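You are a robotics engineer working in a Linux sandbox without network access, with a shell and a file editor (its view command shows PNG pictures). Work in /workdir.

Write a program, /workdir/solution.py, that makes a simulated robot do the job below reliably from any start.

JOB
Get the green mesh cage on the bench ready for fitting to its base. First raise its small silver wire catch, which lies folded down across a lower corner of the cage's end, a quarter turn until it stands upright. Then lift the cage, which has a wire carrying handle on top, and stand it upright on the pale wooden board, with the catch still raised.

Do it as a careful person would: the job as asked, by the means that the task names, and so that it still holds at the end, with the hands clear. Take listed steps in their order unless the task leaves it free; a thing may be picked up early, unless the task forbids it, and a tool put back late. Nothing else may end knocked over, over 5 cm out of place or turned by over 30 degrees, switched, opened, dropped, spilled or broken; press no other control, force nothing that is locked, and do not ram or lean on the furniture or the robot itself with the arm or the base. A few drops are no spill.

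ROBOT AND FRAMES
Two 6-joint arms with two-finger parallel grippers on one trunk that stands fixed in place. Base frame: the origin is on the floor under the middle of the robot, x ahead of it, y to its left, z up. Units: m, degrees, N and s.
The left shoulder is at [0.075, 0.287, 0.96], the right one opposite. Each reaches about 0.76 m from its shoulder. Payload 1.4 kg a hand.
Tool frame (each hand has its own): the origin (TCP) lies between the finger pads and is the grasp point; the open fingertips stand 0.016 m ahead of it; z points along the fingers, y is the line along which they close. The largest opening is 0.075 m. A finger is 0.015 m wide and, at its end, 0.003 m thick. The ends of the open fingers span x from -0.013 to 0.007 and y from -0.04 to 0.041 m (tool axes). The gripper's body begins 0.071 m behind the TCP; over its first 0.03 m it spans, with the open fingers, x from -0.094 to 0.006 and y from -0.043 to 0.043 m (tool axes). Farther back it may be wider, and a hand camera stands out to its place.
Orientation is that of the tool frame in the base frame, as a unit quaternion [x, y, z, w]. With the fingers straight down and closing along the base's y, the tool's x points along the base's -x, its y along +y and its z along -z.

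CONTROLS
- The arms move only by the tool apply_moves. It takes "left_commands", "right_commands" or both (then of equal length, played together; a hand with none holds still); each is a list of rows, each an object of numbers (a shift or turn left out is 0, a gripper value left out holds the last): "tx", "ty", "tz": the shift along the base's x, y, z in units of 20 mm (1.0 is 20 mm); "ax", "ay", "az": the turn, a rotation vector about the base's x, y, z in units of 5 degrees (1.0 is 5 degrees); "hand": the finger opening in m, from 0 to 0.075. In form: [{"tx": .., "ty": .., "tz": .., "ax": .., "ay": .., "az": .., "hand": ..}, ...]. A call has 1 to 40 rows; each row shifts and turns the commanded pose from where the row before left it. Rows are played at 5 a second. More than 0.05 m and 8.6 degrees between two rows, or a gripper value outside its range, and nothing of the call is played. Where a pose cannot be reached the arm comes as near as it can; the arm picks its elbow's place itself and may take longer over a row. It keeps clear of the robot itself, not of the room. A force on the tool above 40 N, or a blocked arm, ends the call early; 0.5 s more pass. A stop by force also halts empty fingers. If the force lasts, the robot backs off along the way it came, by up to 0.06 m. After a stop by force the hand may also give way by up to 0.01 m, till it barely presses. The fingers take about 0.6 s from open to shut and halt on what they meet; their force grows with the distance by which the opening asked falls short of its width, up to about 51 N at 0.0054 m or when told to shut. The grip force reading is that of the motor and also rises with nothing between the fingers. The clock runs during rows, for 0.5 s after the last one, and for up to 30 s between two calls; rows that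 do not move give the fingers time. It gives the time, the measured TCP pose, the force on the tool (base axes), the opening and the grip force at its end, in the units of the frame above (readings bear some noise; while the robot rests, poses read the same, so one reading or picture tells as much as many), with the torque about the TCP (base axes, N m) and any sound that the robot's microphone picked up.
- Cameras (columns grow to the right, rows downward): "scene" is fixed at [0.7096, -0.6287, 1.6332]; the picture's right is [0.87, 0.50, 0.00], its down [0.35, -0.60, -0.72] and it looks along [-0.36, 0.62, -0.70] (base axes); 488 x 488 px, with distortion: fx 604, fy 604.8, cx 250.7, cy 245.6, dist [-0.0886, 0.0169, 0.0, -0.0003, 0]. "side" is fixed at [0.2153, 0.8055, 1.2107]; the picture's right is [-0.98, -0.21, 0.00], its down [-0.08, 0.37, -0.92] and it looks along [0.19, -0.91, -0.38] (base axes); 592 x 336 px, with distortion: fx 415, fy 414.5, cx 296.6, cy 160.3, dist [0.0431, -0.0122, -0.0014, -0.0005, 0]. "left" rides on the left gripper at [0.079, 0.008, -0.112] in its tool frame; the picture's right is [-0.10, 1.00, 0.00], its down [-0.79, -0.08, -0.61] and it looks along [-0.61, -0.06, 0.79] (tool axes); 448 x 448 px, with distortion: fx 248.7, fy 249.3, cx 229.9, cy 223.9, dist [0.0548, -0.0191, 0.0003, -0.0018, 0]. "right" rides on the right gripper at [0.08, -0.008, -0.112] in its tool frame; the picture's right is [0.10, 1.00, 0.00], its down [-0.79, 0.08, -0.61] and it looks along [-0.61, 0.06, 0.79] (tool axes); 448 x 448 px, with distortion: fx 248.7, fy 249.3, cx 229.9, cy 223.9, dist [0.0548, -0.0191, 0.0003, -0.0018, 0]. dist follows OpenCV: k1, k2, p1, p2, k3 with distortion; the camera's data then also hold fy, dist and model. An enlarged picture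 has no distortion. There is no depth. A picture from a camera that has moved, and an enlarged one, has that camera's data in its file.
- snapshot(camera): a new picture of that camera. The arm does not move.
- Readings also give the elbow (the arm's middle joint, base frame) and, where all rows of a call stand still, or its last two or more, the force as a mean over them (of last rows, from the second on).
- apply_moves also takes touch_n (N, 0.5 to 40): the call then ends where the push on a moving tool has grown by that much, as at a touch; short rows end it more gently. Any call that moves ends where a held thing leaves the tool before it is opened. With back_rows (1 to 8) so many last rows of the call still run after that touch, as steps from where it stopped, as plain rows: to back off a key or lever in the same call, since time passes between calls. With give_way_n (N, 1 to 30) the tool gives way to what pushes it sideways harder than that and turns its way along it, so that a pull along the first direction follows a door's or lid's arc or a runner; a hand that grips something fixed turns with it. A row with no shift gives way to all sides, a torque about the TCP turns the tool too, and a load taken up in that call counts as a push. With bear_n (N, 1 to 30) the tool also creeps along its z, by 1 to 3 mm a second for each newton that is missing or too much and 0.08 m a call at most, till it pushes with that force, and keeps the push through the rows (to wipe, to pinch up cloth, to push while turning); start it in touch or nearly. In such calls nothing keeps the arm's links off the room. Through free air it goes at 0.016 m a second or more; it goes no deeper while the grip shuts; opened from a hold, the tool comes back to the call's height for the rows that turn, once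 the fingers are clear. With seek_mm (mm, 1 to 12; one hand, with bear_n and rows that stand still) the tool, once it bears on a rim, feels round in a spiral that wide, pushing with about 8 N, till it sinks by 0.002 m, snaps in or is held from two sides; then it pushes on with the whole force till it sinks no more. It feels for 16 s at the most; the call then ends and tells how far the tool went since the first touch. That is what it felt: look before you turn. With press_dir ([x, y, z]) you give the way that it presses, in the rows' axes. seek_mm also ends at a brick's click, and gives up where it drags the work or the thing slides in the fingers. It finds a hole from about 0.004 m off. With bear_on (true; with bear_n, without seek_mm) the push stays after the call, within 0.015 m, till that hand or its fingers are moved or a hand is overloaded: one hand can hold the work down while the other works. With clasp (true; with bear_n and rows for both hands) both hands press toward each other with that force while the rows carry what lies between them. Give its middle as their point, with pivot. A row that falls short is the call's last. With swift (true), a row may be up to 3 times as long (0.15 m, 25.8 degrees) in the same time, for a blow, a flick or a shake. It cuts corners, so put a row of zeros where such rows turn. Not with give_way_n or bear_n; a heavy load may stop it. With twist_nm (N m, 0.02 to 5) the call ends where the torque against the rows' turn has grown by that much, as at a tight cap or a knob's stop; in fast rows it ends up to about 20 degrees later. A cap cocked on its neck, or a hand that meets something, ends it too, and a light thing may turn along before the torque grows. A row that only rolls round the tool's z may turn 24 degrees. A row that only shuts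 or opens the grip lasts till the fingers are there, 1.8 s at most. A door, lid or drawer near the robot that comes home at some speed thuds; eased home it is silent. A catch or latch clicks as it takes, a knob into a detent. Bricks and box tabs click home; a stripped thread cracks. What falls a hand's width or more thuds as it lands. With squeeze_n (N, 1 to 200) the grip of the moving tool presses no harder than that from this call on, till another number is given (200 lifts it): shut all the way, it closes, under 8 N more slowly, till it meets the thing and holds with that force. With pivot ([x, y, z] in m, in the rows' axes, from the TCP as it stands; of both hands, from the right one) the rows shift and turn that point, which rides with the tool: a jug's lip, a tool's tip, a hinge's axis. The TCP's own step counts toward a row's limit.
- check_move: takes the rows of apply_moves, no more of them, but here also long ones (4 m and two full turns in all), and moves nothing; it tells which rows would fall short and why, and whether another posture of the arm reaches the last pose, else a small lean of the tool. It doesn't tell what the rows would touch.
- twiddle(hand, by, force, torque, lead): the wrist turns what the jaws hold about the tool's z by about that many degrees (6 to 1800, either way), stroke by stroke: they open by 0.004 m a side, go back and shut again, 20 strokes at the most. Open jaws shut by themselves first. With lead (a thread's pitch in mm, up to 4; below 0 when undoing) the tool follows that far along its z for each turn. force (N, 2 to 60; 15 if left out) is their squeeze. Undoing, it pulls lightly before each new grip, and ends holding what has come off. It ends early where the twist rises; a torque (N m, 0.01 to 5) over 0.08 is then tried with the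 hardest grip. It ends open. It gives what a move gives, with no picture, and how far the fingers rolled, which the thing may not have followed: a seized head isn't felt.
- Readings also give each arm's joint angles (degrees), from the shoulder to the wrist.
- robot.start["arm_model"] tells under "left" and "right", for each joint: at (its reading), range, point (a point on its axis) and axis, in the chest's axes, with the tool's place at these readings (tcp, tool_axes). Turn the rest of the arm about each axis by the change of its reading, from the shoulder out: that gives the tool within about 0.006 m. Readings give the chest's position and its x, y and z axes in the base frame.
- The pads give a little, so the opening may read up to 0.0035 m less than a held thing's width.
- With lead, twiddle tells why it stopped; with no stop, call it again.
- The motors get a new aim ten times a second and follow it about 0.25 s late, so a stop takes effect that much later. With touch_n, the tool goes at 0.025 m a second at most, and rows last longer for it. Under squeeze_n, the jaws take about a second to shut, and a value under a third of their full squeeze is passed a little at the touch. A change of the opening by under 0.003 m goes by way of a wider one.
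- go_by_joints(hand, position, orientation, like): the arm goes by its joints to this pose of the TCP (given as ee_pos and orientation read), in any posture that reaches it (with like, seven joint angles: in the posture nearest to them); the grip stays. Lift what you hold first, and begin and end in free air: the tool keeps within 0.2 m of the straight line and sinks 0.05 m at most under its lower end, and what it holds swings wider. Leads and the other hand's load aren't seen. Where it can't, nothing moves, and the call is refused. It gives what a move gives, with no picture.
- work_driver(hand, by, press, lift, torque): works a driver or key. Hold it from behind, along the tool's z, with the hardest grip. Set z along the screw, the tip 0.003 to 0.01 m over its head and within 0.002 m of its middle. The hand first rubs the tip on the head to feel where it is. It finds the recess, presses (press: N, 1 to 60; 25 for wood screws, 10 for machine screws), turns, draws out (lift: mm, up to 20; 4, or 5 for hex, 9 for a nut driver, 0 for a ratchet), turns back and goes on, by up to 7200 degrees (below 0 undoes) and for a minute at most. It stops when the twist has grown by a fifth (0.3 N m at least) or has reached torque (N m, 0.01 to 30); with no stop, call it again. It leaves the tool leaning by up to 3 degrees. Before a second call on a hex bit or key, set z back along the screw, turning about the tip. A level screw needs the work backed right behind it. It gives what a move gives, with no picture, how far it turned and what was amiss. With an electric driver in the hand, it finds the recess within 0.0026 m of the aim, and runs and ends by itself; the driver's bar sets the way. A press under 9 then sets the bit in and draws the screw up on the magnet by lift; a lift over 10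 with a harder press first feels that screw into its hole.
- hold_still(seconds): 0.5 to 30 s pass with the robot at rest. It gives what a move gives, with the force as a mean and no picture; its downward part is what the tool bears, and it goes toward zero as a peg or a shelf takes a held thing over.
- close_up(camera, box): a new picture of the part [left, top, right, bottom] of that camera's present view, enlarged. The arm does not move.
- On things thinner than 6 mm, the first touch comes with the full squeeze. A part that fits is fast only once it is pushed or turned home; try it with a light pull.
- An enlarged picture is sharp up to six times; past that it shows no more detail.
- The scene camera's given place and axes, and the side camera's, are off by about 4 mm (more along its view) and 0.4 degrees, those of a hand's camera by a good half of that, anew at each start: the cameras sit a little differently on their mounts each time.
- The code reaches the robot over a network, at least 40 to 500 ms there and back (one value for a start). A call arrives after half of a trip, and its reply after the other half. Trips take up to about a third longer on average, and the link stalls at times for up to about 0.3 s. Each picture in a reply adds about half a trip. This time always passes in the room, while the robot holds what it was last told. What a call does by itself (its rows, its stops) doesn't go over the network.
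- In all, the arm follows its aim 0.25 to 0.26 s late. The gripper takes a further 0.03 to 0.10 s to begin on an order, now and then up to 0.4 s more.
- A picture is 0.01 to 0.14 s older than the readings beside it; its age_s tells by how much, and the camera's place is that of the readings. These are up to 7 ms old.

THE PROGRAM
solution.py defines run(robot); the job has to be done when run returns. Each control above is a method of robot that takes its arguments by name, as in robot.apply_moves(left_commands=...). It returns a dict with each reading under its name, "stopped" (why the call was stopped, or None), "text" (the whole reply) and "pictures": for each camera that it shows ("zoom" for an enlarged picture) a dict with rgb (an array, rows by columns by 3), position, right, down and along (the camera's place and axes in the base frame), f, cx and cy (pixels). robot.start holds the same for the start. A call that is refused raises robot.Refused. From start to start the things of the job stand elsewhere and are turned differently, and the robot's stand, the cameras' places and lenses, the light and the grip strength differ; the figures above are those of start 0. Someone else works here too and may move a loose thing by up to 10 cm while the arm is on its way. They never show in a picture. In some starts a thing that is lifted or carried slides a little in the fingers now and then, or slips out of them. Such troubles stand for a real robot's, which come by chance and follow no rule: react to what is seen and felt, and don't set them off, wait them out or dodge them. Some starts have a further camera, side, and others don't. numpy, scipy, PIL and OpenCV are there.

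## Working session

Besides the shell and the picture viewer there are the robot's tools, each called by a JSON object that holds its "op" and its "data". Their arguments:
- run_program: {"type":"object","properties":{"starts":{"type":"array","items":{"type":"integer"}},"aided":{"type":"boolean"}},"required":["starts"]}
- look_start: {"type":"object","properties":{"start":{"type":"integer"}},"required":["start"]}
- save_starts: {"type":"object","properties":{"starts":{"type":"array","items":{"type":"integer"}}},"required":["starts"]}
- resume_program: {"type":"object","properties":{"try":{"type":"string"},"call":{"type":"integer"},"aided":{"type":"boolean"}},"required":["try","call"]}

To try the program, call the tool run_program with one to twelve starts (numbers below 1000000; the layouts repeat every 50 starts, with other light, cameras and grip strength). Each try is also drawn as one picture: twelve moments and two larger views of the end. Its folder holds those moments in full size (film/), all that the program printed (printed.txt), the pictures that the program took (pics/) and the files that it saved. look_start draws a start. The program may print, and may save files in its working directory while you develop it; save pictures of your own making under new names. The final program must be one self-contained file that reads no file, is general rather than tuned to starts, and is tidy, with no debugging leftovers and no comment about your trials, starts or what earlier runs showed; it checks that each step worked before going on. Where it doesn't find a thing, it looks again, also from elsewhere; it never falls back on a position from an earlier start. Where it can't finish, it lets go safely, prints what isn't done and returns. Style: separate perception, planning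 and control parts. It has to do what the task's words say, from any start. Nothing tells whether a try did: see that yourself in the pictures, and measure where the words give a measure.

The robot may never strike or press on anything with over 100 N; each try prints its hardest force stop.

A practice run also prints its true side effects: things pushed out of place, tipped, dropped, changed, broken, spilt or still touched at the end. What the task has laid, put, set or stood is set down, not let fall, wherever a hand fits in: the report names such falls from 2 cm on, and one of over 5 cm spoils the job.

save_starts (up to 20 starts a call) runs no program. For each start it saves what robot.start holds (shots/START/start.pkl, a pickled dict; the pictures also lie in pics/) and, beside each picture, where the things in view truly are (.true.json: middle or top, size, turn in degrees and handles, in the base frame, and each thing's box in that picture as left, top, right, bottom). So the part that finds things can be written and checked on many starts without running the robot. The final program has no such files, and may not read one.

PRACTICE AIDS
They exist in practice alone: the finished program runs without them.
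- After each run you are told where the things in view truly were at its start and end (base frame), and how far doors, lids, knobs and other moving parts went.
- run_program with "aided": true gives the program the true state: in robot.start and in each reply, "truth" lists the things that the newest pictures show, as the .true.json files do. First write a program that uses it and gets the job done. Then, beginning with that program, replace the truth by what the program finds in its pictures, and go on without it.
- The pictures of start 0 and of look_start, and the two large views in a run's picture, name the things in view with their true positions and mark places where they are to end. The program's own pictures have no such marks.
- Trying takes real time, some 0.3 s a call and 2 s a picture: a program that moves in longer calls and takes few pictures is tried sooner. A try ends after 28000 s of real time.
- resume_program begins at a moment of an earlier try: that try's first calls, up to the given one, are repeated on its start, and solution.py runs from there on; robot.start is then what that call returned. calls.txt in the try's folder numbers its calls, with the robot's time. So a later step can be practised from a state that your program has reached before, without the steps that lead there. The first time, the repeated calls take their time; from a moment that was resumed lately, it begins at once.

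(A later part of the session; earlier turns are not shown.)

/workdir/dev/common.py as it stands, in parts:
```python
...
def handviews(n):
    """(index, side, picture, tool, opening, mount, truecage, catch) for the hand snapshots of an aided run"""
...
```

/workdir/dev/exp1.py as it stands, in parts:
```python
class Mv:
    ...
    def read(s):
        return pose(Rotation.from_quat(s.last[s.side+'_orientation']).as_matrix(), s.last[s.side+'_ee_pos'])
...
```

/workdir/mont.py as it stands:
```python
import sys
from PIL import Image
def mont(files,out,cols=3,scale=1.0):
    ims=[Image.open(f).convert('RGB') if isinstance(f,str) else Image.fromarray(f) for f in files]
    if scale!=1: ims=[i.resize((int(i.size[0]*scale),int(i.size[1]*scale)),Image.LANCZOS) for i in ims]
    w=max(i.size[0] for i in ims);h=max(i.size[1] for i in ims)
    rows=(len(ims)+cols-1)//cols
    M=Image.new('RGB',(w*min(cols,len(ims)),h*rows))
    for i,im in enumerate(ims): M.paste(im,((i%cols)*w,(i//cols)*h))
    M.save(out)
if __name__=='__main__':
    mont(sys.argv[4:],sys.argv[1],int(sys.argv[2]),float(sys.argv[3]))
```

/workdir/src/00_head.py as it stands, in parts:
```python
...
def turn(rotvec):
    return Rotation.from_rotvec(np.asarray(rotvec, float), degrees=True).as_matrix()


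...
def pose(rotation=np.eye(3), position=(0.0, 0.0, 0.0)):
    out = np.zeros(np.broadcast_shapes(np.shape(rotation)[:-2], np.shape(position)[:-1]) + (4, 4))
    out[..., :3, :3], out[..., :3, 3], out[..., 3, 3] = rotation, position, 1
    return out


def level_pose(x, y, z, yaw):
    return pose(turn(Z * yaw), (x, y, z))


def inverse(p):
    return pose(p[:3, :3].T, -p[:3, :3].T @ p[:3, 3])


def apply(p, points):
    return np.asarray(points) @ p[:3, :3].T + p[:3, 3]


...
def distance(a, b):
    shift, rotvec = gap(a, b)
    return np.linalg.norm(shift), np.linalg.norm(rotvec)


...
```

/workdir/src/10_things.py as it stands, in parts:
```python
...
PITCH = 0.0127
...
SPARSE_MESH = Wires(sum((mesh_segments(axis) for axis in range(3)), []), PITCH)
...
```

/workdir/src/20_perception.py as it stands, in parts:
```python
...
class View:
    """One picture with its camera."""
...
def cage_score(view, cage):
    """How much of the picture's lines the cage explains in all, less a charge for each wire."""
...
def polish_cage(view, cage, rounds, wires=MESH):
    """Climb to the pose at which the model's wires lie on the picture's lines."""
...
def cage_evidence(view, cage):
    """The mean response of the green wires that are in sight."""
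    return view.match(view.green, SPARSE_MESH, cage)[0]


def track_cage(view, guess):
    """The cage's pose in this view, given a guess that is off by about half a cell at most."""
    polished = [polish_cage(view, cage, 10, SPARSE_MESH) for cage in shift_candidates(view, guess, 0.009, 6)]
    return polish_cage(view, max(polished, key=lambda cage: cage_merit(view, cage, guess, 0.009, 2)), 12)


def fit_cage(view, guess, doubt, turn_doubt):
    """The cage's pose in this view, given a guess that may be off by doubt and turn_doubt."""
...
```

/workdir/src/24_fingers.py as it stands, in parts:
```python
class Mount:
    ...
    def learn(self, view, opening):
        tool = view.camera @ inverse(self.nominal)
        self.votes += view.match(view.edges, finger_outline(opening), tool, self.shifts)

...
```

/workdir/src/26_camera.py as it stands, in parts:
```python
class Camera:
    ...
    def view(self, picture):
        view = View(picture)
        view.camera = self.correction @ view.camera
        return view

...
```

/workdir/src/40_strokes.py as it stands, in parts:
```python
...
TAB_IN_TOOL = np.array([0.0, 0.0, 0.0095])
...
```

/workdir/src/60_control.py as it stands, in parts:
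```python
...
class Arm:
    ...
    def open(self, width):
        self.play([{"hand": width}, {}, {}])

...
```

```bash
cd /workdir && cat dev/logwrap.py dev/d.sh dev/sub.py dev/common.py dev/t_servo.py dev/t_fit.py; ls dev runs
```

```text
# ---- dev only ----
import pickle as _pickle, time as _time
_inner_run = run; np.set_printoptions(suppress=True)
_dbg = open('dbg.txt','w'); _L=[None]
def _p(*a): print(*a,file=_dbg,flush=True)
def _ps(c): return 'None' if c is None else f'({c[0,3]*1e3:.0f},{c[1,3]*1e3:.0f},{c[2,3]*1e3:.1f} y{yaw_of(c):.1f} t{tilt_of(c):.1f})'
def _tr():
    for n,k,r in _L[0].log[:-4:-1]:
        T={t['name']:t for t in r.get('truth',[])}
        if 'mesh cage' in T:
            c=T['mesh cage']; return f"TRUE {c['handles'][0][:2]} z{c['foot_top_z'][0]} y{c['yaw']} t{c['tilt']} c{T.get('green cage catch',{}).get('now')}"
    return ''
def _wrap(cls,name,after):
    f=getattr(cls,name)
    def g(s,*a,**k):
        pre=dict(getattr(s,'sighted',{}),cage=getattr(s,'cage',None))
        try: r=f(s,*a,**k)
        except Exception as e: _p(f'#{len(_L[0].log)-1}',name,'RAISED',repr(e),_tr()); raise
        _p(f'#{len(_L[0].log)-1}',name,after(s,r,pre,*a,**k)); return r
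    setattr(cls,name,g)
def _sight(s,v,pre,arm,*a,**k):
    if v is None: return 'NONE '+_tr()
    c=s.sighted[arm.side]; g=pre.get(arm.side,pre['cage']); t=inverse(c)@arm.tool
    return f"{arm.side[0]} e{cage_evidence(v,c):.2f} d{distance(inverse(g)@arm.tool,t)[0]*1e3:.0f} r{distance(g,c)[1]:.1f} tip{np.round(apply(t,TAB_IN_TOOL)*1e3,1)} o{arm.opening} sl{arm.model.slack(arm.tool):.0f} {_tr()}"
_wrap(Job,'glimpse',_sight)
_wrap(Job,'survey',lambda s,r,pre:f'cage{_ps(s.cage)} board{_ps(s.board)} angle {s.angle} {_tr()}')
_wrap(Job,'read_catch',lambda s,r,pre,sc:str([(float(CATCH_ANGLES[x.argmax()]),round(float(x.max()),2),round(float(x[abs(CATCH_ANGLES-CATCH_ANGLES[x.argmax()])>10].max()),2)) for x in sc])+f' -> {s.angle}')
_wrap(Job,'feel_catch',lambda s,r,pre,*a,**k:f'{s.angle:.1f}')
_wrap(Job,'next_stroke',lambda s,r,pre,*a,**k:r and (r.side,r.pinch.skew,r.pinch.pitch,round(r.end)))
_wrap(Job,'tote',lambda s,r,pre,arm,goal,*a,**k:f'goal{_ps(goal)} got{_ps(s.cage)} o{arm.opening} sl{arm.model.slack(arm.tool):.0f} {_tr()}')
_wrap(Job,'watch_board',lambda s,r,pre:_ps(s.board))
_wrap(Job,'carry',lambda s,r,pre,g:f'{_ps(g)} {_tr()}')
_wrap(Job,'poise',lambda s,r,pre,arm,grip,*a:f'{arm.side} z{np.round(grip[:3,2],2)} x{np.round(grip[:3,0],2)}')
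_wrap(Camera,'sight_board',lambda s,r,pre,g:f'  {s.name} e{r[1]:.2f} {_ps(r[0])}')
_wrap(Camera,'sight_cage',lambda s,r,pre,g,*a,**k:f'  {s.name} e{r[2]:.2f} d{distance(g,r[1])[0]*1e3:.0f} r{distance(g,r[1])[1]:.1f}')
class _Log:
    def __init__(s, robot):
        s._r = robot; s.start = robot.start; s.Refused = robot.Refused; s.log = [('start', {}, robot.start)]
    def __getattr__(s, name):
        f = getattr(s._r, name)
        def g(**k):
            r = f(**k); s.log.append((name, k, {a: b for a, b in dict(r).items()})); return r
        return g
def run(robot):
    L = _L[0] = _Log(robot)
    try: _inner_run(L)
    finally: _pickle.dump(L.log, open('log.pkl', 'wb')); _p('cpu',_time.process_time())
#!/bin/bash
# d.sh run from to [pattern to drop]
awk -v a=${2:-0} -v b=${3:-9999} '{n=substr($1,2)+0; if(n>=a&&n<=b)print}' /workdir/runs/${1/_/_start}/dbg.txt | grep -v "${4:-sight_cage\|sight_board\|read_catch\|next_stroke}" | sed 's/  */ /g; s/TRUE/T/; s/\(\.[0-9]\)[0-9]\{6,\}/\1/g; s/glimpse/g/' | cut -c1-150
import os; os.chdir('/workdir')
def sub(f,a,b):
    s=open(f).read(); assert s.count(a)==1,(f,a,s.count(a)); open(f,'w').write(s.replace(a,b))
def subdef(f,start,end,new):
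    s=open(f).read(); i=s.index(start); j=s.index(end,i+1) if end else len(s); open(f,'w').write(s[:i]+new+s[j:])
import sys, glob, json, pickle, time
sys.path.insert(0,'/workdir')
from mont import mont
for _f in sorted(glob.glob('/workdir/src/*.py')): exec(compile(open(_f).read(),_f,'exec'),globals())
np.set_printoptions(suppress=True,linewidth=200,precision=3)
def truth(st):
    T={}
    for f in glob.glob(f'/workdir/shots/{st}/pics/*.true.json'):
        for t in json.load(open(f))['things']: T[t['name']]=t
    return T
def truecage(T):
    if isinstance(T,list): T={t['name']:t for t in T}
    h=T['mesh cage']['handles'][0]
    return level_pose(h[0],h[1],h[2]-.135,T['mesh cage']['yaw'])
def shot(st): return pickle.load(open(f'/workdir/shots/{st}/start.pkl','rb'))
def runlog(n): return pickle.load(open(glob.glob(f'/workdir/runs/{n}/log.pkl')[0],'rb'))
def draw(view,segs,T,im=None,col=(255,0,255),s=1):
    if im is None: im=cv2.resize(view.rgb,None,fx=s,fy=s,interpolation=cv2.INTER_CUBIC)
    for a,b,*_ in segs:
        uv=(view.project(apply(T,np.linspace(a,b,8)))+.5)*s-.5
        cv2.polylines(im,[np.rint(uv*16).astype(np.int32)],False,col,1,cv2.LINE_AA,4)
    return im
def toolpose(r,side): return pose(Rotation.from_quat(r[side+'_orientation']).as_matrix(), r[side+'_ee_pos'])
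def trueboard(T):
    if isinstance(T,list): T={t['name']:t for t in T}
    b=T['cage base board']; return level_pose(*b['centre'][:2],.815,b['yaw']-90)
def things(r): return {t['name']:t for t in r.get('truth',[])}
def handviews(n):
    """(index, side, picture, tool, opening, mount, truecage, catch) for the hand snapshots of an aided run"""
    L=runlog(n); last=L[0][2]; M={}; out=[]; TC=None; th=0
    for side in ('left','right'):
        v=View(last['pictures'][side]); M[side]=Mount(inverse(toolpose(last,side))@v.camera); M[side].learn(v,last[side+'_opening'])
    for i,(nm,k,r) in enumerate(L):
        if 'right_ee_pos' in r: last=r
        T=things(r)
        if 'mesh cage' in T: TC=truecage(T)
        if 'green cage catch' in T: th=T['green cage catch']['now']
        if nm=='snapshot' and k['camera'] in M:
            s=k['camera']; out.append((i,s,r['pictures'][s],toolpose(last,s),last[s+'_opening'],M[s],TC,th))
    return out
exec(open('/workdir/dev/common.py').read())
L=runlog(sys.argv[1].replace('_','_start')); side=sys.argv[2]; a,b=int(sys.argv[3]),int(sys.argv[4])
M=ArmModel(L[0][2],side); cmd=toolpose(L[0][2],side); last=None
np.set_printoptions(precision=2,formatter={'float':lambda x:'%5.2f'%x})
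for i,(n,k,r) in enumerate(L):
    if n=='apply_moves' and side+'_commands' in k:
        for row in k[side+'_commands']:
            g=lambda ks:np.array([row.get(x,0) for x in ks])
            cmd=pose(turn(5*g(('ax','ay','az')))@cmd[:3,:3],cmd[:3,3]+.02*g(('tx','ty','tz')))
        t=toolpose(r,side); q=M.solve(t)[0]; qc=M.solve(cmd)[0]
        if a<=i<=b: print(i,'dcmd',qc-last[1],'dq',q-last[0],'e',qc-q)
        last=(q,qc)
exec(open('/workdir/dev/common.py').read())
for a in sys.argv[1:]:
    r,idx=a.split(':'); idx=[int(i) for i in idx.split(',')]
    for i,s,p,tool,op,M,TC,th in handviews(r.replace('_','_start')):
        if i in idx:
            v=M.view(p,tool,op); t0=time.time()
            c=fit_cage(v,TC,0.03,7); dt=time.time()-t0
            sh=PITCH*np.array([(1,0,0),(-1,0,0),(0,1,0),(0,-1,0),(0,2,0),(0,-2,0),(0,0,1),(0,0,-1)])
            print(r,i,'e%.2f'%cage_evidence(v,c),np.round(apply(inverse(TC)@c,HANDLE)*1e3-HANDLE*1e3),'r%.1f'%distance(c,TC)[1],np.round([cage_score(v,c@pose(position=d))/cage_score(v,c) for d in sh],2),'%.1fs'%dt)
dev:
arm_scalar.py
common.py
d.sh
exp1.py
fit0.py
fits.pkl
he0.py
logwrap.py
ov0.py
run1.py
run2.py
sub.py
t.py
t_board.py
t_board2.py
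t_c.py
t_catch.py
t_f.py
t_fit.py
t_h2.py
t_hand.py
t_he.py
t_model.py
t_model2.py
t_plan.py
t_plan2.py
t_r11.py
t_r11b.py
t_servo.py
t_spot.py
v.py

runs:
002_start1
002_start4
003_start10
003_start16
003_start4
003_start7
004_start0
005_start7
006_start0
007_start0
008_start0
009_start0
010_start0
010_start1
010_start16
011_start6
012_start0
012_start1
012_start2
012_start3
012_start4
012_start6
013_start10
013_start3
013_start5
013_start7
013_start8
013_start9
014_start11
014_start12
014_start13
014_start14
014_start15
014_start18
014_start19
014_start7
```

```bash
cd /workdir && grep -n "RAISED" runs/014_*/dbg.txt | grep -v "carry RAISED\|poise RAISED.*xx" | cut -c1-220; for r in runs/014_*; do echo $r; cat $r/printed.txt | head -8; done
```

```text
runs/014_start12/dbg.txt:8:#14 poise RAISED Setback('the cage is not where it was') TRUE [0.48, -0.083] z0.8 y33.0 t0 c-0.0
runs/014_start14/dbg.txt:59:#76 poise RAISED Setback("the left hand's camera does not see the cage where it should be") TRUE [0.526, -0.081] z0.8 y-168.0 t0 c-0.0
runs/014_start15/dbg.txt:8:#14 poise RAISED Setback("the right hand's camera does not see the cage where it should be") TRUE [0.414, -0.196] z0.8 y17.0 t0 c-0.0
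runs/014_start15/dbg.txt:40:#56 tote RAISED Setback('the right arm stopped: stopped in row 9 (right hand): the held thing left the tool; the commanded pose is now the measured one') TRUE [0.453, -0.213] z0.8 y121.0 t0 c-
runs/014_start11
The catch is out of reach where the cage stands; turning the cage to face an arm.
Setback: the right hand does not get to its grip.
Setback: the right hand's camera does not see the cage where it should be.
Setback: the right hand's camera does not see the cage where it should be.
Setback: the right hand's camera does not see the cage where it should be.
The catch is out of reach where the cage stands; turning the cage to face an arm.
Setback: the left hand's camera does not see the cage where it should be.
Done: the catch is raised and the cage stands on the board.
runs/014_start12
The catch is out of reach where the cage stands; turning the cage to face an arm.
Setback: the cage is not where it was.
The catch is out of reach where the cage stands; turning the cage to face an arm.
Done: the catch is raised and the cage stands on the board.
runs/014_start13
Done: the catch is raised and the cage stands on the board.
runs/014_start14
The catch is out of reach where the cage stands; turning the cage to face an arm.
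Setback: the left hand's camera does not see the cage where it should be.
Setback: the catch is out of reach.
Setback: the catch is out of reach.
Setback: the catch is out of reach.
Setback: the catch is out of reach.
Setback: the catch is out of reach.
Setback: the catch is out of reach.
runs/014_start15
The catch is out of reach where the cage stands; turning the cage to face an arm.
Setback: the right hand's camera does not see the cage where it should be.
The catch is out of reach where the cage stands; turning the cage to face an arm.
Setback: the right arm stopped: stopped in row 9 (right hand): the held thing left the tool; the commanded pose is now the measured one.
The catch is out of reach where the cage stands; turning the cage to face an arm.
Done: the catch is raised and the cage stands on the board.
runs/014_start18
Setback: the left hand does not get to its grip.
Done: the catch is raised and the cage stands on the board.
runs/014_start19
The catch is out of reach where the cage stands; turning the cage to face an arm.
Done: the catch is raised and the cage stands on the board.
runs/014_start7
The catch is out of reach where the cage stands; turning the cage to face an arm.
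Setback: the left hand does not get to its grip.
Done: the catch is raised and the cage stands on the board.
```

```bash
cd /workdir && dev/d.sh 014_18 0 70 | head -40; python dev/t_servo.py 014_18 left 14 60 | cut -c1-150
```

```text
#11 survey cage(486,-70,800.0 y-118.4 t0.0) board(567,164,815.0 y80.8 t0.0) angle 0.0 T [0.489, -0.065] z0.8 y-118.0 t0 c-0.0
#15 g r e0.54 d17 r5.1 tip[ 54.2 -158.9 122.6] o0.0198 sl21 T [0.489, -0.065] z0.8 y-118.0 t0 c-0.0
#15 poise right z[ 0. 0.09 -1. ] x[0. 1. 0.09]
#17 g r e0.58 d1 r0.3 tip[ 48.2 -156.6 75. ] o0.0198 sl19 T [0.489, -0.065] z0.8 y-118.0 t0 c-0.0
#19 g r e0.58 d2 r0.2 tip[ 39.4 -152. 31.4] o0.0198 sl15 T [0.489, -0.065] z0.8 y-118.0 t0 c-0.0
#21 g r e0.52 d2 r0.2 tip[ 41.7 -138.5 28.6] o0.0198 sl13 T [0.489, -0.065] z0.8 y-118.0 t0 c-0.0
#23 g r e0.54 d0 r0.1 tip[ 42.8 -133.2 28.4] o0.0198 sl13 T [0.489, -0.065] z0.8 y-118.0 t0 c-0.0
#25 g r e0.57 d1 r0.3 tip[ 41.4 -132.7 28.4] o0.001 sl13 T [0.489, -0.065] z0.8 y-118.0 t0 c-0.0
#25 feel_catch 0.0
#27 g r e0.46 d8 r4.6 tip[ 52.7 -132.6 52.6] o0.001 sl12 T [0.499, -0.063] z0.8 y-118.0 t0 c55.9
#27 feel_catch 55.7
#32 g r e0.52 d8 r6.5 tip[ 69.3 -171.5 128.7] o0.0198 sl5 T [0.499, -0.063] z0.8 y-118.0 t0 c56.0
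#32 poise right z[ 0.29 0.56 -0.78] x[-0.19 0.83 0.52]
#34 g r e0.55 d3 r0.2 tip[ 60.2 -166.3 94.7] o0.0198 sl10 T [0.499, -0.063] z0.8 y-118.0 t0 c56.0
#36 g r e0.52 d2 r0.3 tip[ 55.4 -153.8 51.8] o0.0198 sl16 T [0.499, -0.063] z0.8 y-118.0 t0 c56.0
#38 g r e0.52 d1 r0.3 tip[ 53.1 -141.6 47.6] o0.0198 sl18 T [0.499, -0.063] z0.8 y-118.0 t0 c56.0
#40 g r e0.49 d0 r0.2 tip[ 53.2 -139.7 46.9] o0.0198 sl18 T [0.499, -0.063] z0.8 y-118.0 t0 c56.0
#42 g r e0.50 d1 r0.2 tip[ 55.2 -138.6 51.3] o0.0198 sl18 T [0.499, -0.063] z0.8 y-118.0 t0 c56.0
#44 g r e0.55 d1 r0.1 tip[ 55.3 -137.8 51.4] o0.0198 sl18 T [0.499, -0.063] z0.8 y-118.0 t0 c56.0
#46 g r e0.52 d0 r0.1 tip[ 54.5 -134.5 52.3] o0.0198 sl18 T [0.499, -0.063] z0.8 y-118.0 t0 c56.0
#48 g r e0.55 d1 r0.1 tip[ 52.5 -134.4 52.9] o0.007 sl18 T [0.499, -0.063] z0.8 y-118.0 t0 c54.5
#48 feel_catch 53.2
#50 g r e0.40 d7 r2.9 tip[ 68.6 -134.3 57.2] o0.007 sl22 T [0.502, -0.068] z0.8 y-118.0 t2 c90.0
#50 feel_catch 89.0
#64 survey cage(500,-69,800.1 y-117.9 t0.1) board(567,164,815.0 y80.8 t0.0) angle 89.0 T [0.503, -0.065] z0.8 y-118.0 t0 c90.0
#68 g l e0.47 d6 r1.7 tip[ -3.8 -95.4 167.9] o0.0237 sl55 T [0.503, -0.065] z0.8 y-118.0 t0 c90.0
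#68 poise left z[ 0. 0.67 -0.74] x[ 0. -0.74 -0.67]
#70 g l e0.49 d2 r0.1 tip[ 2.4 -50.2 159.3] o0.0237 sl40 T [0.503, -0.065] z0.8 y-118.0 t0 c90.0
cpu 176.3
```

```bash
cd /workdir && dev/d.sh 014_18 70 110 | head -24; python dev/t_servo.py 014_18 left 68 100 | cut -c1-150
```

```text
#70 g l e0.49 d2 r0.1 tip[ 2.4 -50.2 159.3] o0.0237 sl40 T [0.503, -0.065] z0.8 y-118.0 t0 c90.0
#72 g l e0.50 d1 r0.0 tip[ -0.2 -1.8 153.4] o0.0237 sl21 T [0.503, -0.065] z0.8 y-118.0 t0 c90.0
#74 g l e0.52 d1 r0.1 tip[ -2.3 2.5 135.5] o0.0237 sl23 T [0.503, -0.065] z0.8 y-118.0 t0 c90.0
#76 g l e0.49 d1 r0.2 tip[ -2.6 1.7 131. ] o0.0237 sl24 T [0.503, -0.065] z0.8 y-118.0 t0 c90.0
#78 g l e0.47 d1 r0.1 tip[ -2.1 2.8 119.3] o0.0237 sl24 T [0.503, -0.065] z0.8 y-118.0 t0 c90.0
#80 g l e0.48 d1 r0.2 tip[ 0.1 5.9 120.2] o0.0237 sl24 T [0.503, -0.065] z0.8 y-118.0 t0 c90.0
#82 g l e0.44 d0 r0.1 tip[ -0.3 3.2 115.7] o0.0237 sl25 T [0.503, -0.065] z0.8 y-118.0 t0 c90.0
#84 g l e0.45 d0 r0.0 tip[ -0.3 3.5 115.5] o0.0237 sl25 T [0.503, -0.065] z0.8 y-118.0 t0 c90.0
#86 g l e0.46 d0 r0.2 tip[ -0.1 1.8 117.3] o0.0237 sl25 T [0.503, -0.065] z0.8 y-118.0 t0 c90.0
#88 carry RAISED Setback('the left hand does not get to its grip') T [0.503, -0.065] z0.8 y-118.0 t0 c90.0
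#98 survey cage(500,-69,800.1 y-117.9 t0.1) board(567,164,815.0 y80.8 t0.0) angle 89.0 T [0.503, -0.065] z0.8 y-118.0 t0 c90.0
#101 g l e0.49 d5 r1.8 tip[ 3.2 -110.6 172.7] o0.0237 sl65 T [0.503, -0.065] z0.8 y-118.0 t0 c90.0
#101 poise left z[ 0.19 0.67 -0.72] x[ 0.17 -0.74 -0.65]
#103 g l e0.48 d2 r0.4 tip[ 4.6 -76.7 161.3] o0.0237 sl57 T [0.503, -0.065] z0.8 y-118.0 t0 c90.0
#105 g l e0.49 d1 r0.2 tip[ -0.7 -37.9 159.2] o0.0237 sl42 T [0.503, -0.065] z0.8 y-118.0 t0 c90.0
#107 g l e0.49 d0 r0.1 tip[ -5.7 -3.8 152.2] o0.0237 sl29 T [0.503, -0.065] z0.8 y-118.0 t0 c90.0
#109 g l e0.49 d4 r0.2 tip[ -4.7 2.5 133.9] o0.0237 sl29 T [0.503, -0.065] z0.8 y-118.0 t0 c90.0
69 dcmd [-1.10 10.07 -12.24  1.59 -0.07 -1.43] dq [-0.81  9.72 -11.33  0.53  0.17 -1.20] e [-0.19  1.00 -1.27  0.59  0.13 -0.12]
71 dcmd [-1.42 11.87 -17.20  5.37 -0.33 -1.64] dq [-1.41 11.92 -17.45  5.31 -0.14 -1.41] e [-0.20  0.96 -1.02  0.65 -0.06 -0.35]
73 dcmd [-0.18  1.16  2.90 -3.83 -0.30 -0.36] dq [-0.26  1.20  1.98 -3.07 -0.25 -0.51] e [-0.11  0.91 -0.10 -0.12 -0.12 -0.20]
75 dcmd [ 0.20 -0.12  1.11 -0.93 -0.07  0.28] dq [ 0.09 -0.03  1.02 -0.87 -0.02 -0.01] e [-0.00  0.82 -0.01 -0.17 -0.16  0.09]
77 dcmd [ 0.14  0.91  0.55 -1.43 -0.09  0.15] dq [ 0.09  1.16  0.40 -0.88  0.00  0.10] e [ 0.06  0.57  0.14 -0.73 -0.25  0.14]
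79 dcmd [ 0.14 -0.44  0.58 -0.88 -0.12  0.15] dq [ 0.07 -0.13  0.32 -1.25 -0.45  0.16] e [ 0.12  0.26  0.39 -0.36  0.07  0.13]
81 dcmd [ 0.15 -0.46  0.40  0.20  0.38  0.07] dq [ 0.03 -0.01  0.78 -0.15  0.11 -0.01] e [ 0.24 -0.19  0.01 -0.01  0.35  0.20]
83 dcmd [ 0.11 -0.42 -0.40  0.37  0.23  0.01] dq [ 0.04 -0.05  0.16 -0.24  0.06 -0.03] e [ 0.31 -0.56 -0.55  0.60  0.52  0.24]
85 dcmd [ 0.08 -0.35 -0.64  0.67  0.16  0.05] dq [ 0.06 -0.10 -0.49  0.98 -0.03  0.02] e [ 0.34 -0.81 -0.70  0.29  0.71  0.28]
87 dcmd [ 0.00  0.00  0.00  0.00  0.00  0.00] dq [ 0.02  0.03 -0.12  0.09  0.01  0.01] e [ 0.32 -0.84 -0.58  0.20  0.70  0.26]
88 dcmd [ 0.44 -2.98 -4.22  7.26  0.30  0.33] dq [ 0.43 -2.87 -4.44  7.37  0.20  0.12] e [ 0.32 -0.96 -0.37  0.09  0.79  0.47]
89 dcmd [-112.68 -38.79 26.76 38.32 -10.59 -9.19] dq [-112.28 -39.21 25.96 38.37 -9.67 -8.57] e [-0.08 -0.53  0.43  0.04 -0.13 -0.15]
99 dcmd [ 0.00  0.00  0.00  0.00  0.00  0.00] dq [-0.03 -0.02  0.03  0.15 -0.04 -0.02] e [-0.05 -0.51  0.40 -0.11 -0.09 -0.13]
100 dcmd [110.04 13.83 11.84 -53.63 -2.99 18.42] dq [109.82 12.49 12.17 -53.23 -3.25 18.10] e [ 0.17  0.83  0.08 -0.51  0.17  0.19]
```

```bash
cd /workdir && dev/d.sh 014_11 60 200 | cut -c1-110 | head -70
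```

```text
#69 survey cage(462,21,799.8 y-55.3 t0.1) board(429,320,815.0 y17.2 t0.0) angle 0.0 T [0.46, 0.019] z0.8 y-55.
#72 g r e0.42 d5 r2.1 tip[ 69.3 -170.1 116.4] o0.02 sl34 T [0.46, 0.019] z0.8 y-55.0 t0 c-0.0
#72 poise right z[ 0. 0.77 -0.64] x[ 0. -0.64 -0.77]
#74 g r e0.36 d2 r0.3 tip[ 55.9 -158.7 77. ] o0.02 sl27 T [0.46, 0.019] z0.8 y-55.0 t0 c-0.0
#76 g r e0.23 d2 r0.7 tip[ 42.8 -149.2 28.2] o0.02 sl23 T [0.46, 0.019] z0.8 y-55.0 t0 c-0.0
#78 g r e0.25 d12 r0.3 tip[ 42.4 -142.4 15.6] o0.02 sl25 T [0.46, 0.019] z0.8 y-55.0 t0 c-0.0
#80 g r e0.26 d13 r0.7 tip[ 40.8 -142.6 37.4] o0.02 sl27 T [0.46, 0.019] z0.8 y-55.0 t0 c-0.0
#82 g r e0.26 d1 r0.4 tip[ 40.8 -134.2 37.6] o0.02 sl27 T [0.46, 0.019] z0.8 y-55.0 t0 c-0.0
#84 g r e0.23 d0 r0.3 tip[ 42.4 -138.9 31.1] o0.02 sl25 T [0.46, 0.019] z0.8 y-55.0 t0 c-0.0
#86 g r e0.22 d13 r1.4 tip[ 42.1 -138.3 11.1] o0.02 sl26 T [0.46, 0.019] z0.8 y-55.0 t0 c-0.0
#88 g r e0.26 d13 r1.1 tip[ 43.7 -133.9 39.7] o0.02 sl28 T [0.46, 0.019] z0.8 y-55.0 t0 c-0.0
#90 g r e0.25 d1 r0.4 tip[ 41.8 -128.7 38.8] o0.02 sl28 T [0.46, 0.019] z0.8 y-55.0 t0 c-0.0
#92 g r e0.23 d1 r0.5 tip[ 41.9 -132.8 33.1] o0.02 sl27 T [0.461, 0.02] z0.8 y-55.0 t0 c-0.0
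#94 g r e0.23 d13 r0.9 tip[ 40.5 -134. 14.7] o0.02 sl27 T [0.461, 0.02] z0.8 y-55.0 t0 c-0.0
#108 survey cage(462,22,799.7 y-55.2 t0.1) board(429,320,815.0 y17.2 t0.0) angle 0.0 T [0.461, 0.02] z0.8 y-55
#111 g r e0.41 d5 r2.1 tip[ 69.5 -170.2 114.4] o0.02 sl34 T [0.461, 0.02] z0.8 y-55.0 t0 c-0.0
#111 poise right z[ 0. 0.77 -0.64] x[ 0. -0.64 -0.77]
#113 g r e0.35 d2 r0.4 tip[ 57.5 -157.2 75.6] o0.02 sl27 T [0.461, 0.02] z0.8 y-55.0 t0 c-0.0
#115 g r e0.25 d14 r0.8 tip[ 41.4 -149.4 15.5] o0.02 sl23 T [0.461, 0.02] z0.8 y-55.0 t0 c-0.0
#117 g r e0.24 d13 r0.6 tip[ 41.2 -157.4 35.5] o0.02 sl24 T [0.461, 0.02] z0.8 y-55.0 t0 c-0.0
#119 g NONE T [0.461, 0.02] z0.8 y-55.0 t0 c-0.0
#133 survey cage(462,22,799.7 y-55.2 t0.1) board(429,320,815.0 y17.2 t0.0) angle 0.0 T [0.461, 0.02] z0.8 y-55
#136 g r e0.41 d5 r2.1 tip[ 70.4 -173.4 113.9] o0.02 sl33 T [0.461, 0.02] z0.8 y-55.0 t0 c-0.0
#136 poise right z[ 0. 0.77 -0.64] x[ 0. -0.64 -0.77]
#138 g r e0.36 d2 r0.6 tip[ 54.7 -159. 75.8] o0.02 sl27 T [0.461, 0.02] z0.8 y-55.0 t0 c-0.0
#140 g r e0.23 d2 r2.0 tip[ 42.6 -149.4 29.3] o0.02 sl23 T [0.461, 0.02] z0.8 y-55.0 t0 c-0.0
#142 g r e0.24 d2 r1.5 tip[ 41.6 -143.1 29.4] o0.02 sl27 T [0.461, 0.02] z0.8 y-55.0 t0 c-0.0
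#144 g NONE T [0.461, 0.02] z0.8 y-55.0 t0 c-0.0
#158 survey cage(462,22,799.7 y-55.2 t0.1) board(429,321,815.0 y17.2 t0.0) angle 0.0 T [0.461, 0.02] z0.8 y-55
#161 g r e0.41 d5 r2.1 tip[ 71.4 -172.2 115.3] o0.02 sl34 T [0.461, 0.02] z0.8 y-55.0 t0 c-0.0
#161 poise right z[ 0. 0.77 -0.64] x[ 0. -0.64 -0.77]
#163 g r e0.35 d3 r0.4 tip[ 56.8 -159.2 76.7] o0.02 sl28 T [0.461, 0.02] z0.8 y-55.0 t0 c-0.0
#165 g r e0.23 d2 r0.7 tip[ 42. -149.5 28.5] o0.02 sl24 T [0.461, 0.02] z0.8 y-55.0 t0 c-0.0
#167 g NONE T [0.461, 0.02] z0.8 y-55.0 t0 c-0.0
#181 survey cage(462,22,799.7 y-55.2 t0.1) board(429,321,815.0 y17.2 t0.0) angle 0.0 T [0.461, 0.02] z0.8 y-55
#185 g l e0.47 d3 r2.3 tip[-29.5 -73.1 214.5] o0.024 sl18 T [0.461, 0.02] z0.8 y-55.0 t0 c-0.0
#185 poise left z[ 0.25 0.24 -0.94] x[ 0.06 -0.97 -0.23]
#187 g NONE T [0.492, -0.057] z0.8 y-70.0 t0 c-0.0
#189 carry RAISED Setback("the left hand's camera does not see the cage where it should be") T [0.492, -0.057]
#200 survey cage(493,-55,799.9 y-70.1 t0.1) board(429,321,815.0 y17.2 t0.0) angle 0.0 T [0.492, -0.057] z0.8 y
```

```bash
cd /workdir && cat > dev/t_track.py <<'E'
exec(open('/workdir/dev/common.py').read())
for a in sys.argv[1:]:
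    r,idx=a.split(':'); lo,hi=[int(i) for i in idx.split('-')]; c=None
    for i,s,p,tool,op,M,TC,th in handviews(r.replace('_','_start')):
        if lo<=i<=hi:
            if i<lo+5: M.learn(View(p),op)
            v=M.view(p,tool,op)
            if c is None: c=fit_cage(v,TC,0.03,7)
            g=c; c=track_cage(v,g); t=inverse(c)@tool
            sh=PITCH*np.array([(1,0,0),(-1,0,0),(0,1,0),(0,-1,0),(0,0,1),(0,0,-1)])
            print(r,i,'e%.2f'%cage_evidence(v,c),'d%.1f r%.1f'%(distance(inverse(g)@tool,t)[0]*1e3,distance(g,c)[1]),np.round(apply(t,TAB_IN_TOOL)*1e3,1),np.round([cage_score(v,polish_cage(v,c@pose(position=d),10,SPARSE_MESH))/cage_score(v,c) for d in sh],2), 'wrong e%.2f'%cage_evidence(v,track_cage(v,level_pose(.03,.02,0,0)@c@pose(turn(Z*12)))))
E
python dev/t_track.py 014_11:72-94 014_11:136-144
```

```text
014_11 72 e0.42 d0.0 r0.0 [  69.3 -169.1  116.3] [0.59 0.65 0.33 0.37 0.45 0.42] wrong e0.05
014_11 74 e0.36 d2.0 r0.4 [  55.8 -157.7   76.9] [0.7  0.6  0.21 0.41 0.4  0.5 ] wrong e0.07
014_11 76 e0.23 d2.3 r0.7 [  42.7 -148.3   28.2] [ 0.41  0.23  0.29 -0.13  0.92  0.74] wrong e0.08
014_11 78 e0.23 d0.9 r0.3 [  42.7 -142.3   28.4] [0.68 0.49 0.33 0.46 1.13 0.77] wrong e0.07
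014_11 80 e0.26 d0.4 r0.4 [  40.8 -141.6   37.3] [ 0.57  0.71 -0.07  0.1   0.61  0.73] wrong e0.08
014_11 82 e0.26 d1.4 r0.4 [  40.8 -133.2   37.6] [ 0.66  0.53 -0.04 -0.07  0.74  0.53] wrong e0.04
014_11 84 e0.23 d0.1 r0.3 [  42.3 -138.    31.1] [ 0.66  0.52 -0.09  0.08  0.89  0.78] wrong e0.06
014_11 86 e0.17 d3.4 r0.4 [  42.3 -138.    27.5] [ 0.32  0.38 -0.08  0.3   1.08  0.67] wrong e0.05
014_11 88 e0.26 d3.8 r0.7 [  43.7 -132.9   39.7] [ 0.53  0.33 -0.16  0.1   0.72  0.88] wrong e0.06
014_11 90 e0.25 d0.6 r0.4 [  41.7 -127.7   38.8] [ 0.43  0.63 -0.17 -0.28  0.75  0.83] wrong e0.09
014_11 92 e0.23 d0.7 r0.5 [  41.8 -131.8   33.1] [ 0.55  0.68 -0.14  0.01  0.8   0.57] wrong e0.06
014_11 94 e0.24 d1.1 r0.9 [  40.8 -134.1   28.1] [ 0.57  0.17  0.01 -0.05  0.81  0.65] wrong e0.05
014_11 136 e0.41 d0.0 r0.0 [  70.4 -172.4  113.9] [0.61 0.64 0.28 0.4  0.52 0.4 ] wrong e0.05
014_11 138 e0.36 d2.3 r0.6 [  54.7 -158.1   75.7] [0.7  0.58 0.23 0.37 0.42 0.49] wrong e0.02
014_11 140 e0.23 d1.5 r0.4 [  42.8 -149.5   30.4] [ 0.56 -0.04  0.26  0.31  0.96  0.76] wrong e0.11
014_11 142 e0.24 d0.5 r0.2 [  41.6 -142.1   29.4] [ 0.43  0.47 -0.34  0.18  0.79  0.61] wrong e0.06
014_11 144 e0.20 d3.6 r1.0 [  40.3 -134.1   30.4] [0.51 0.46 0.03 0.3  0.46 0.29] wrong e0.02
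```

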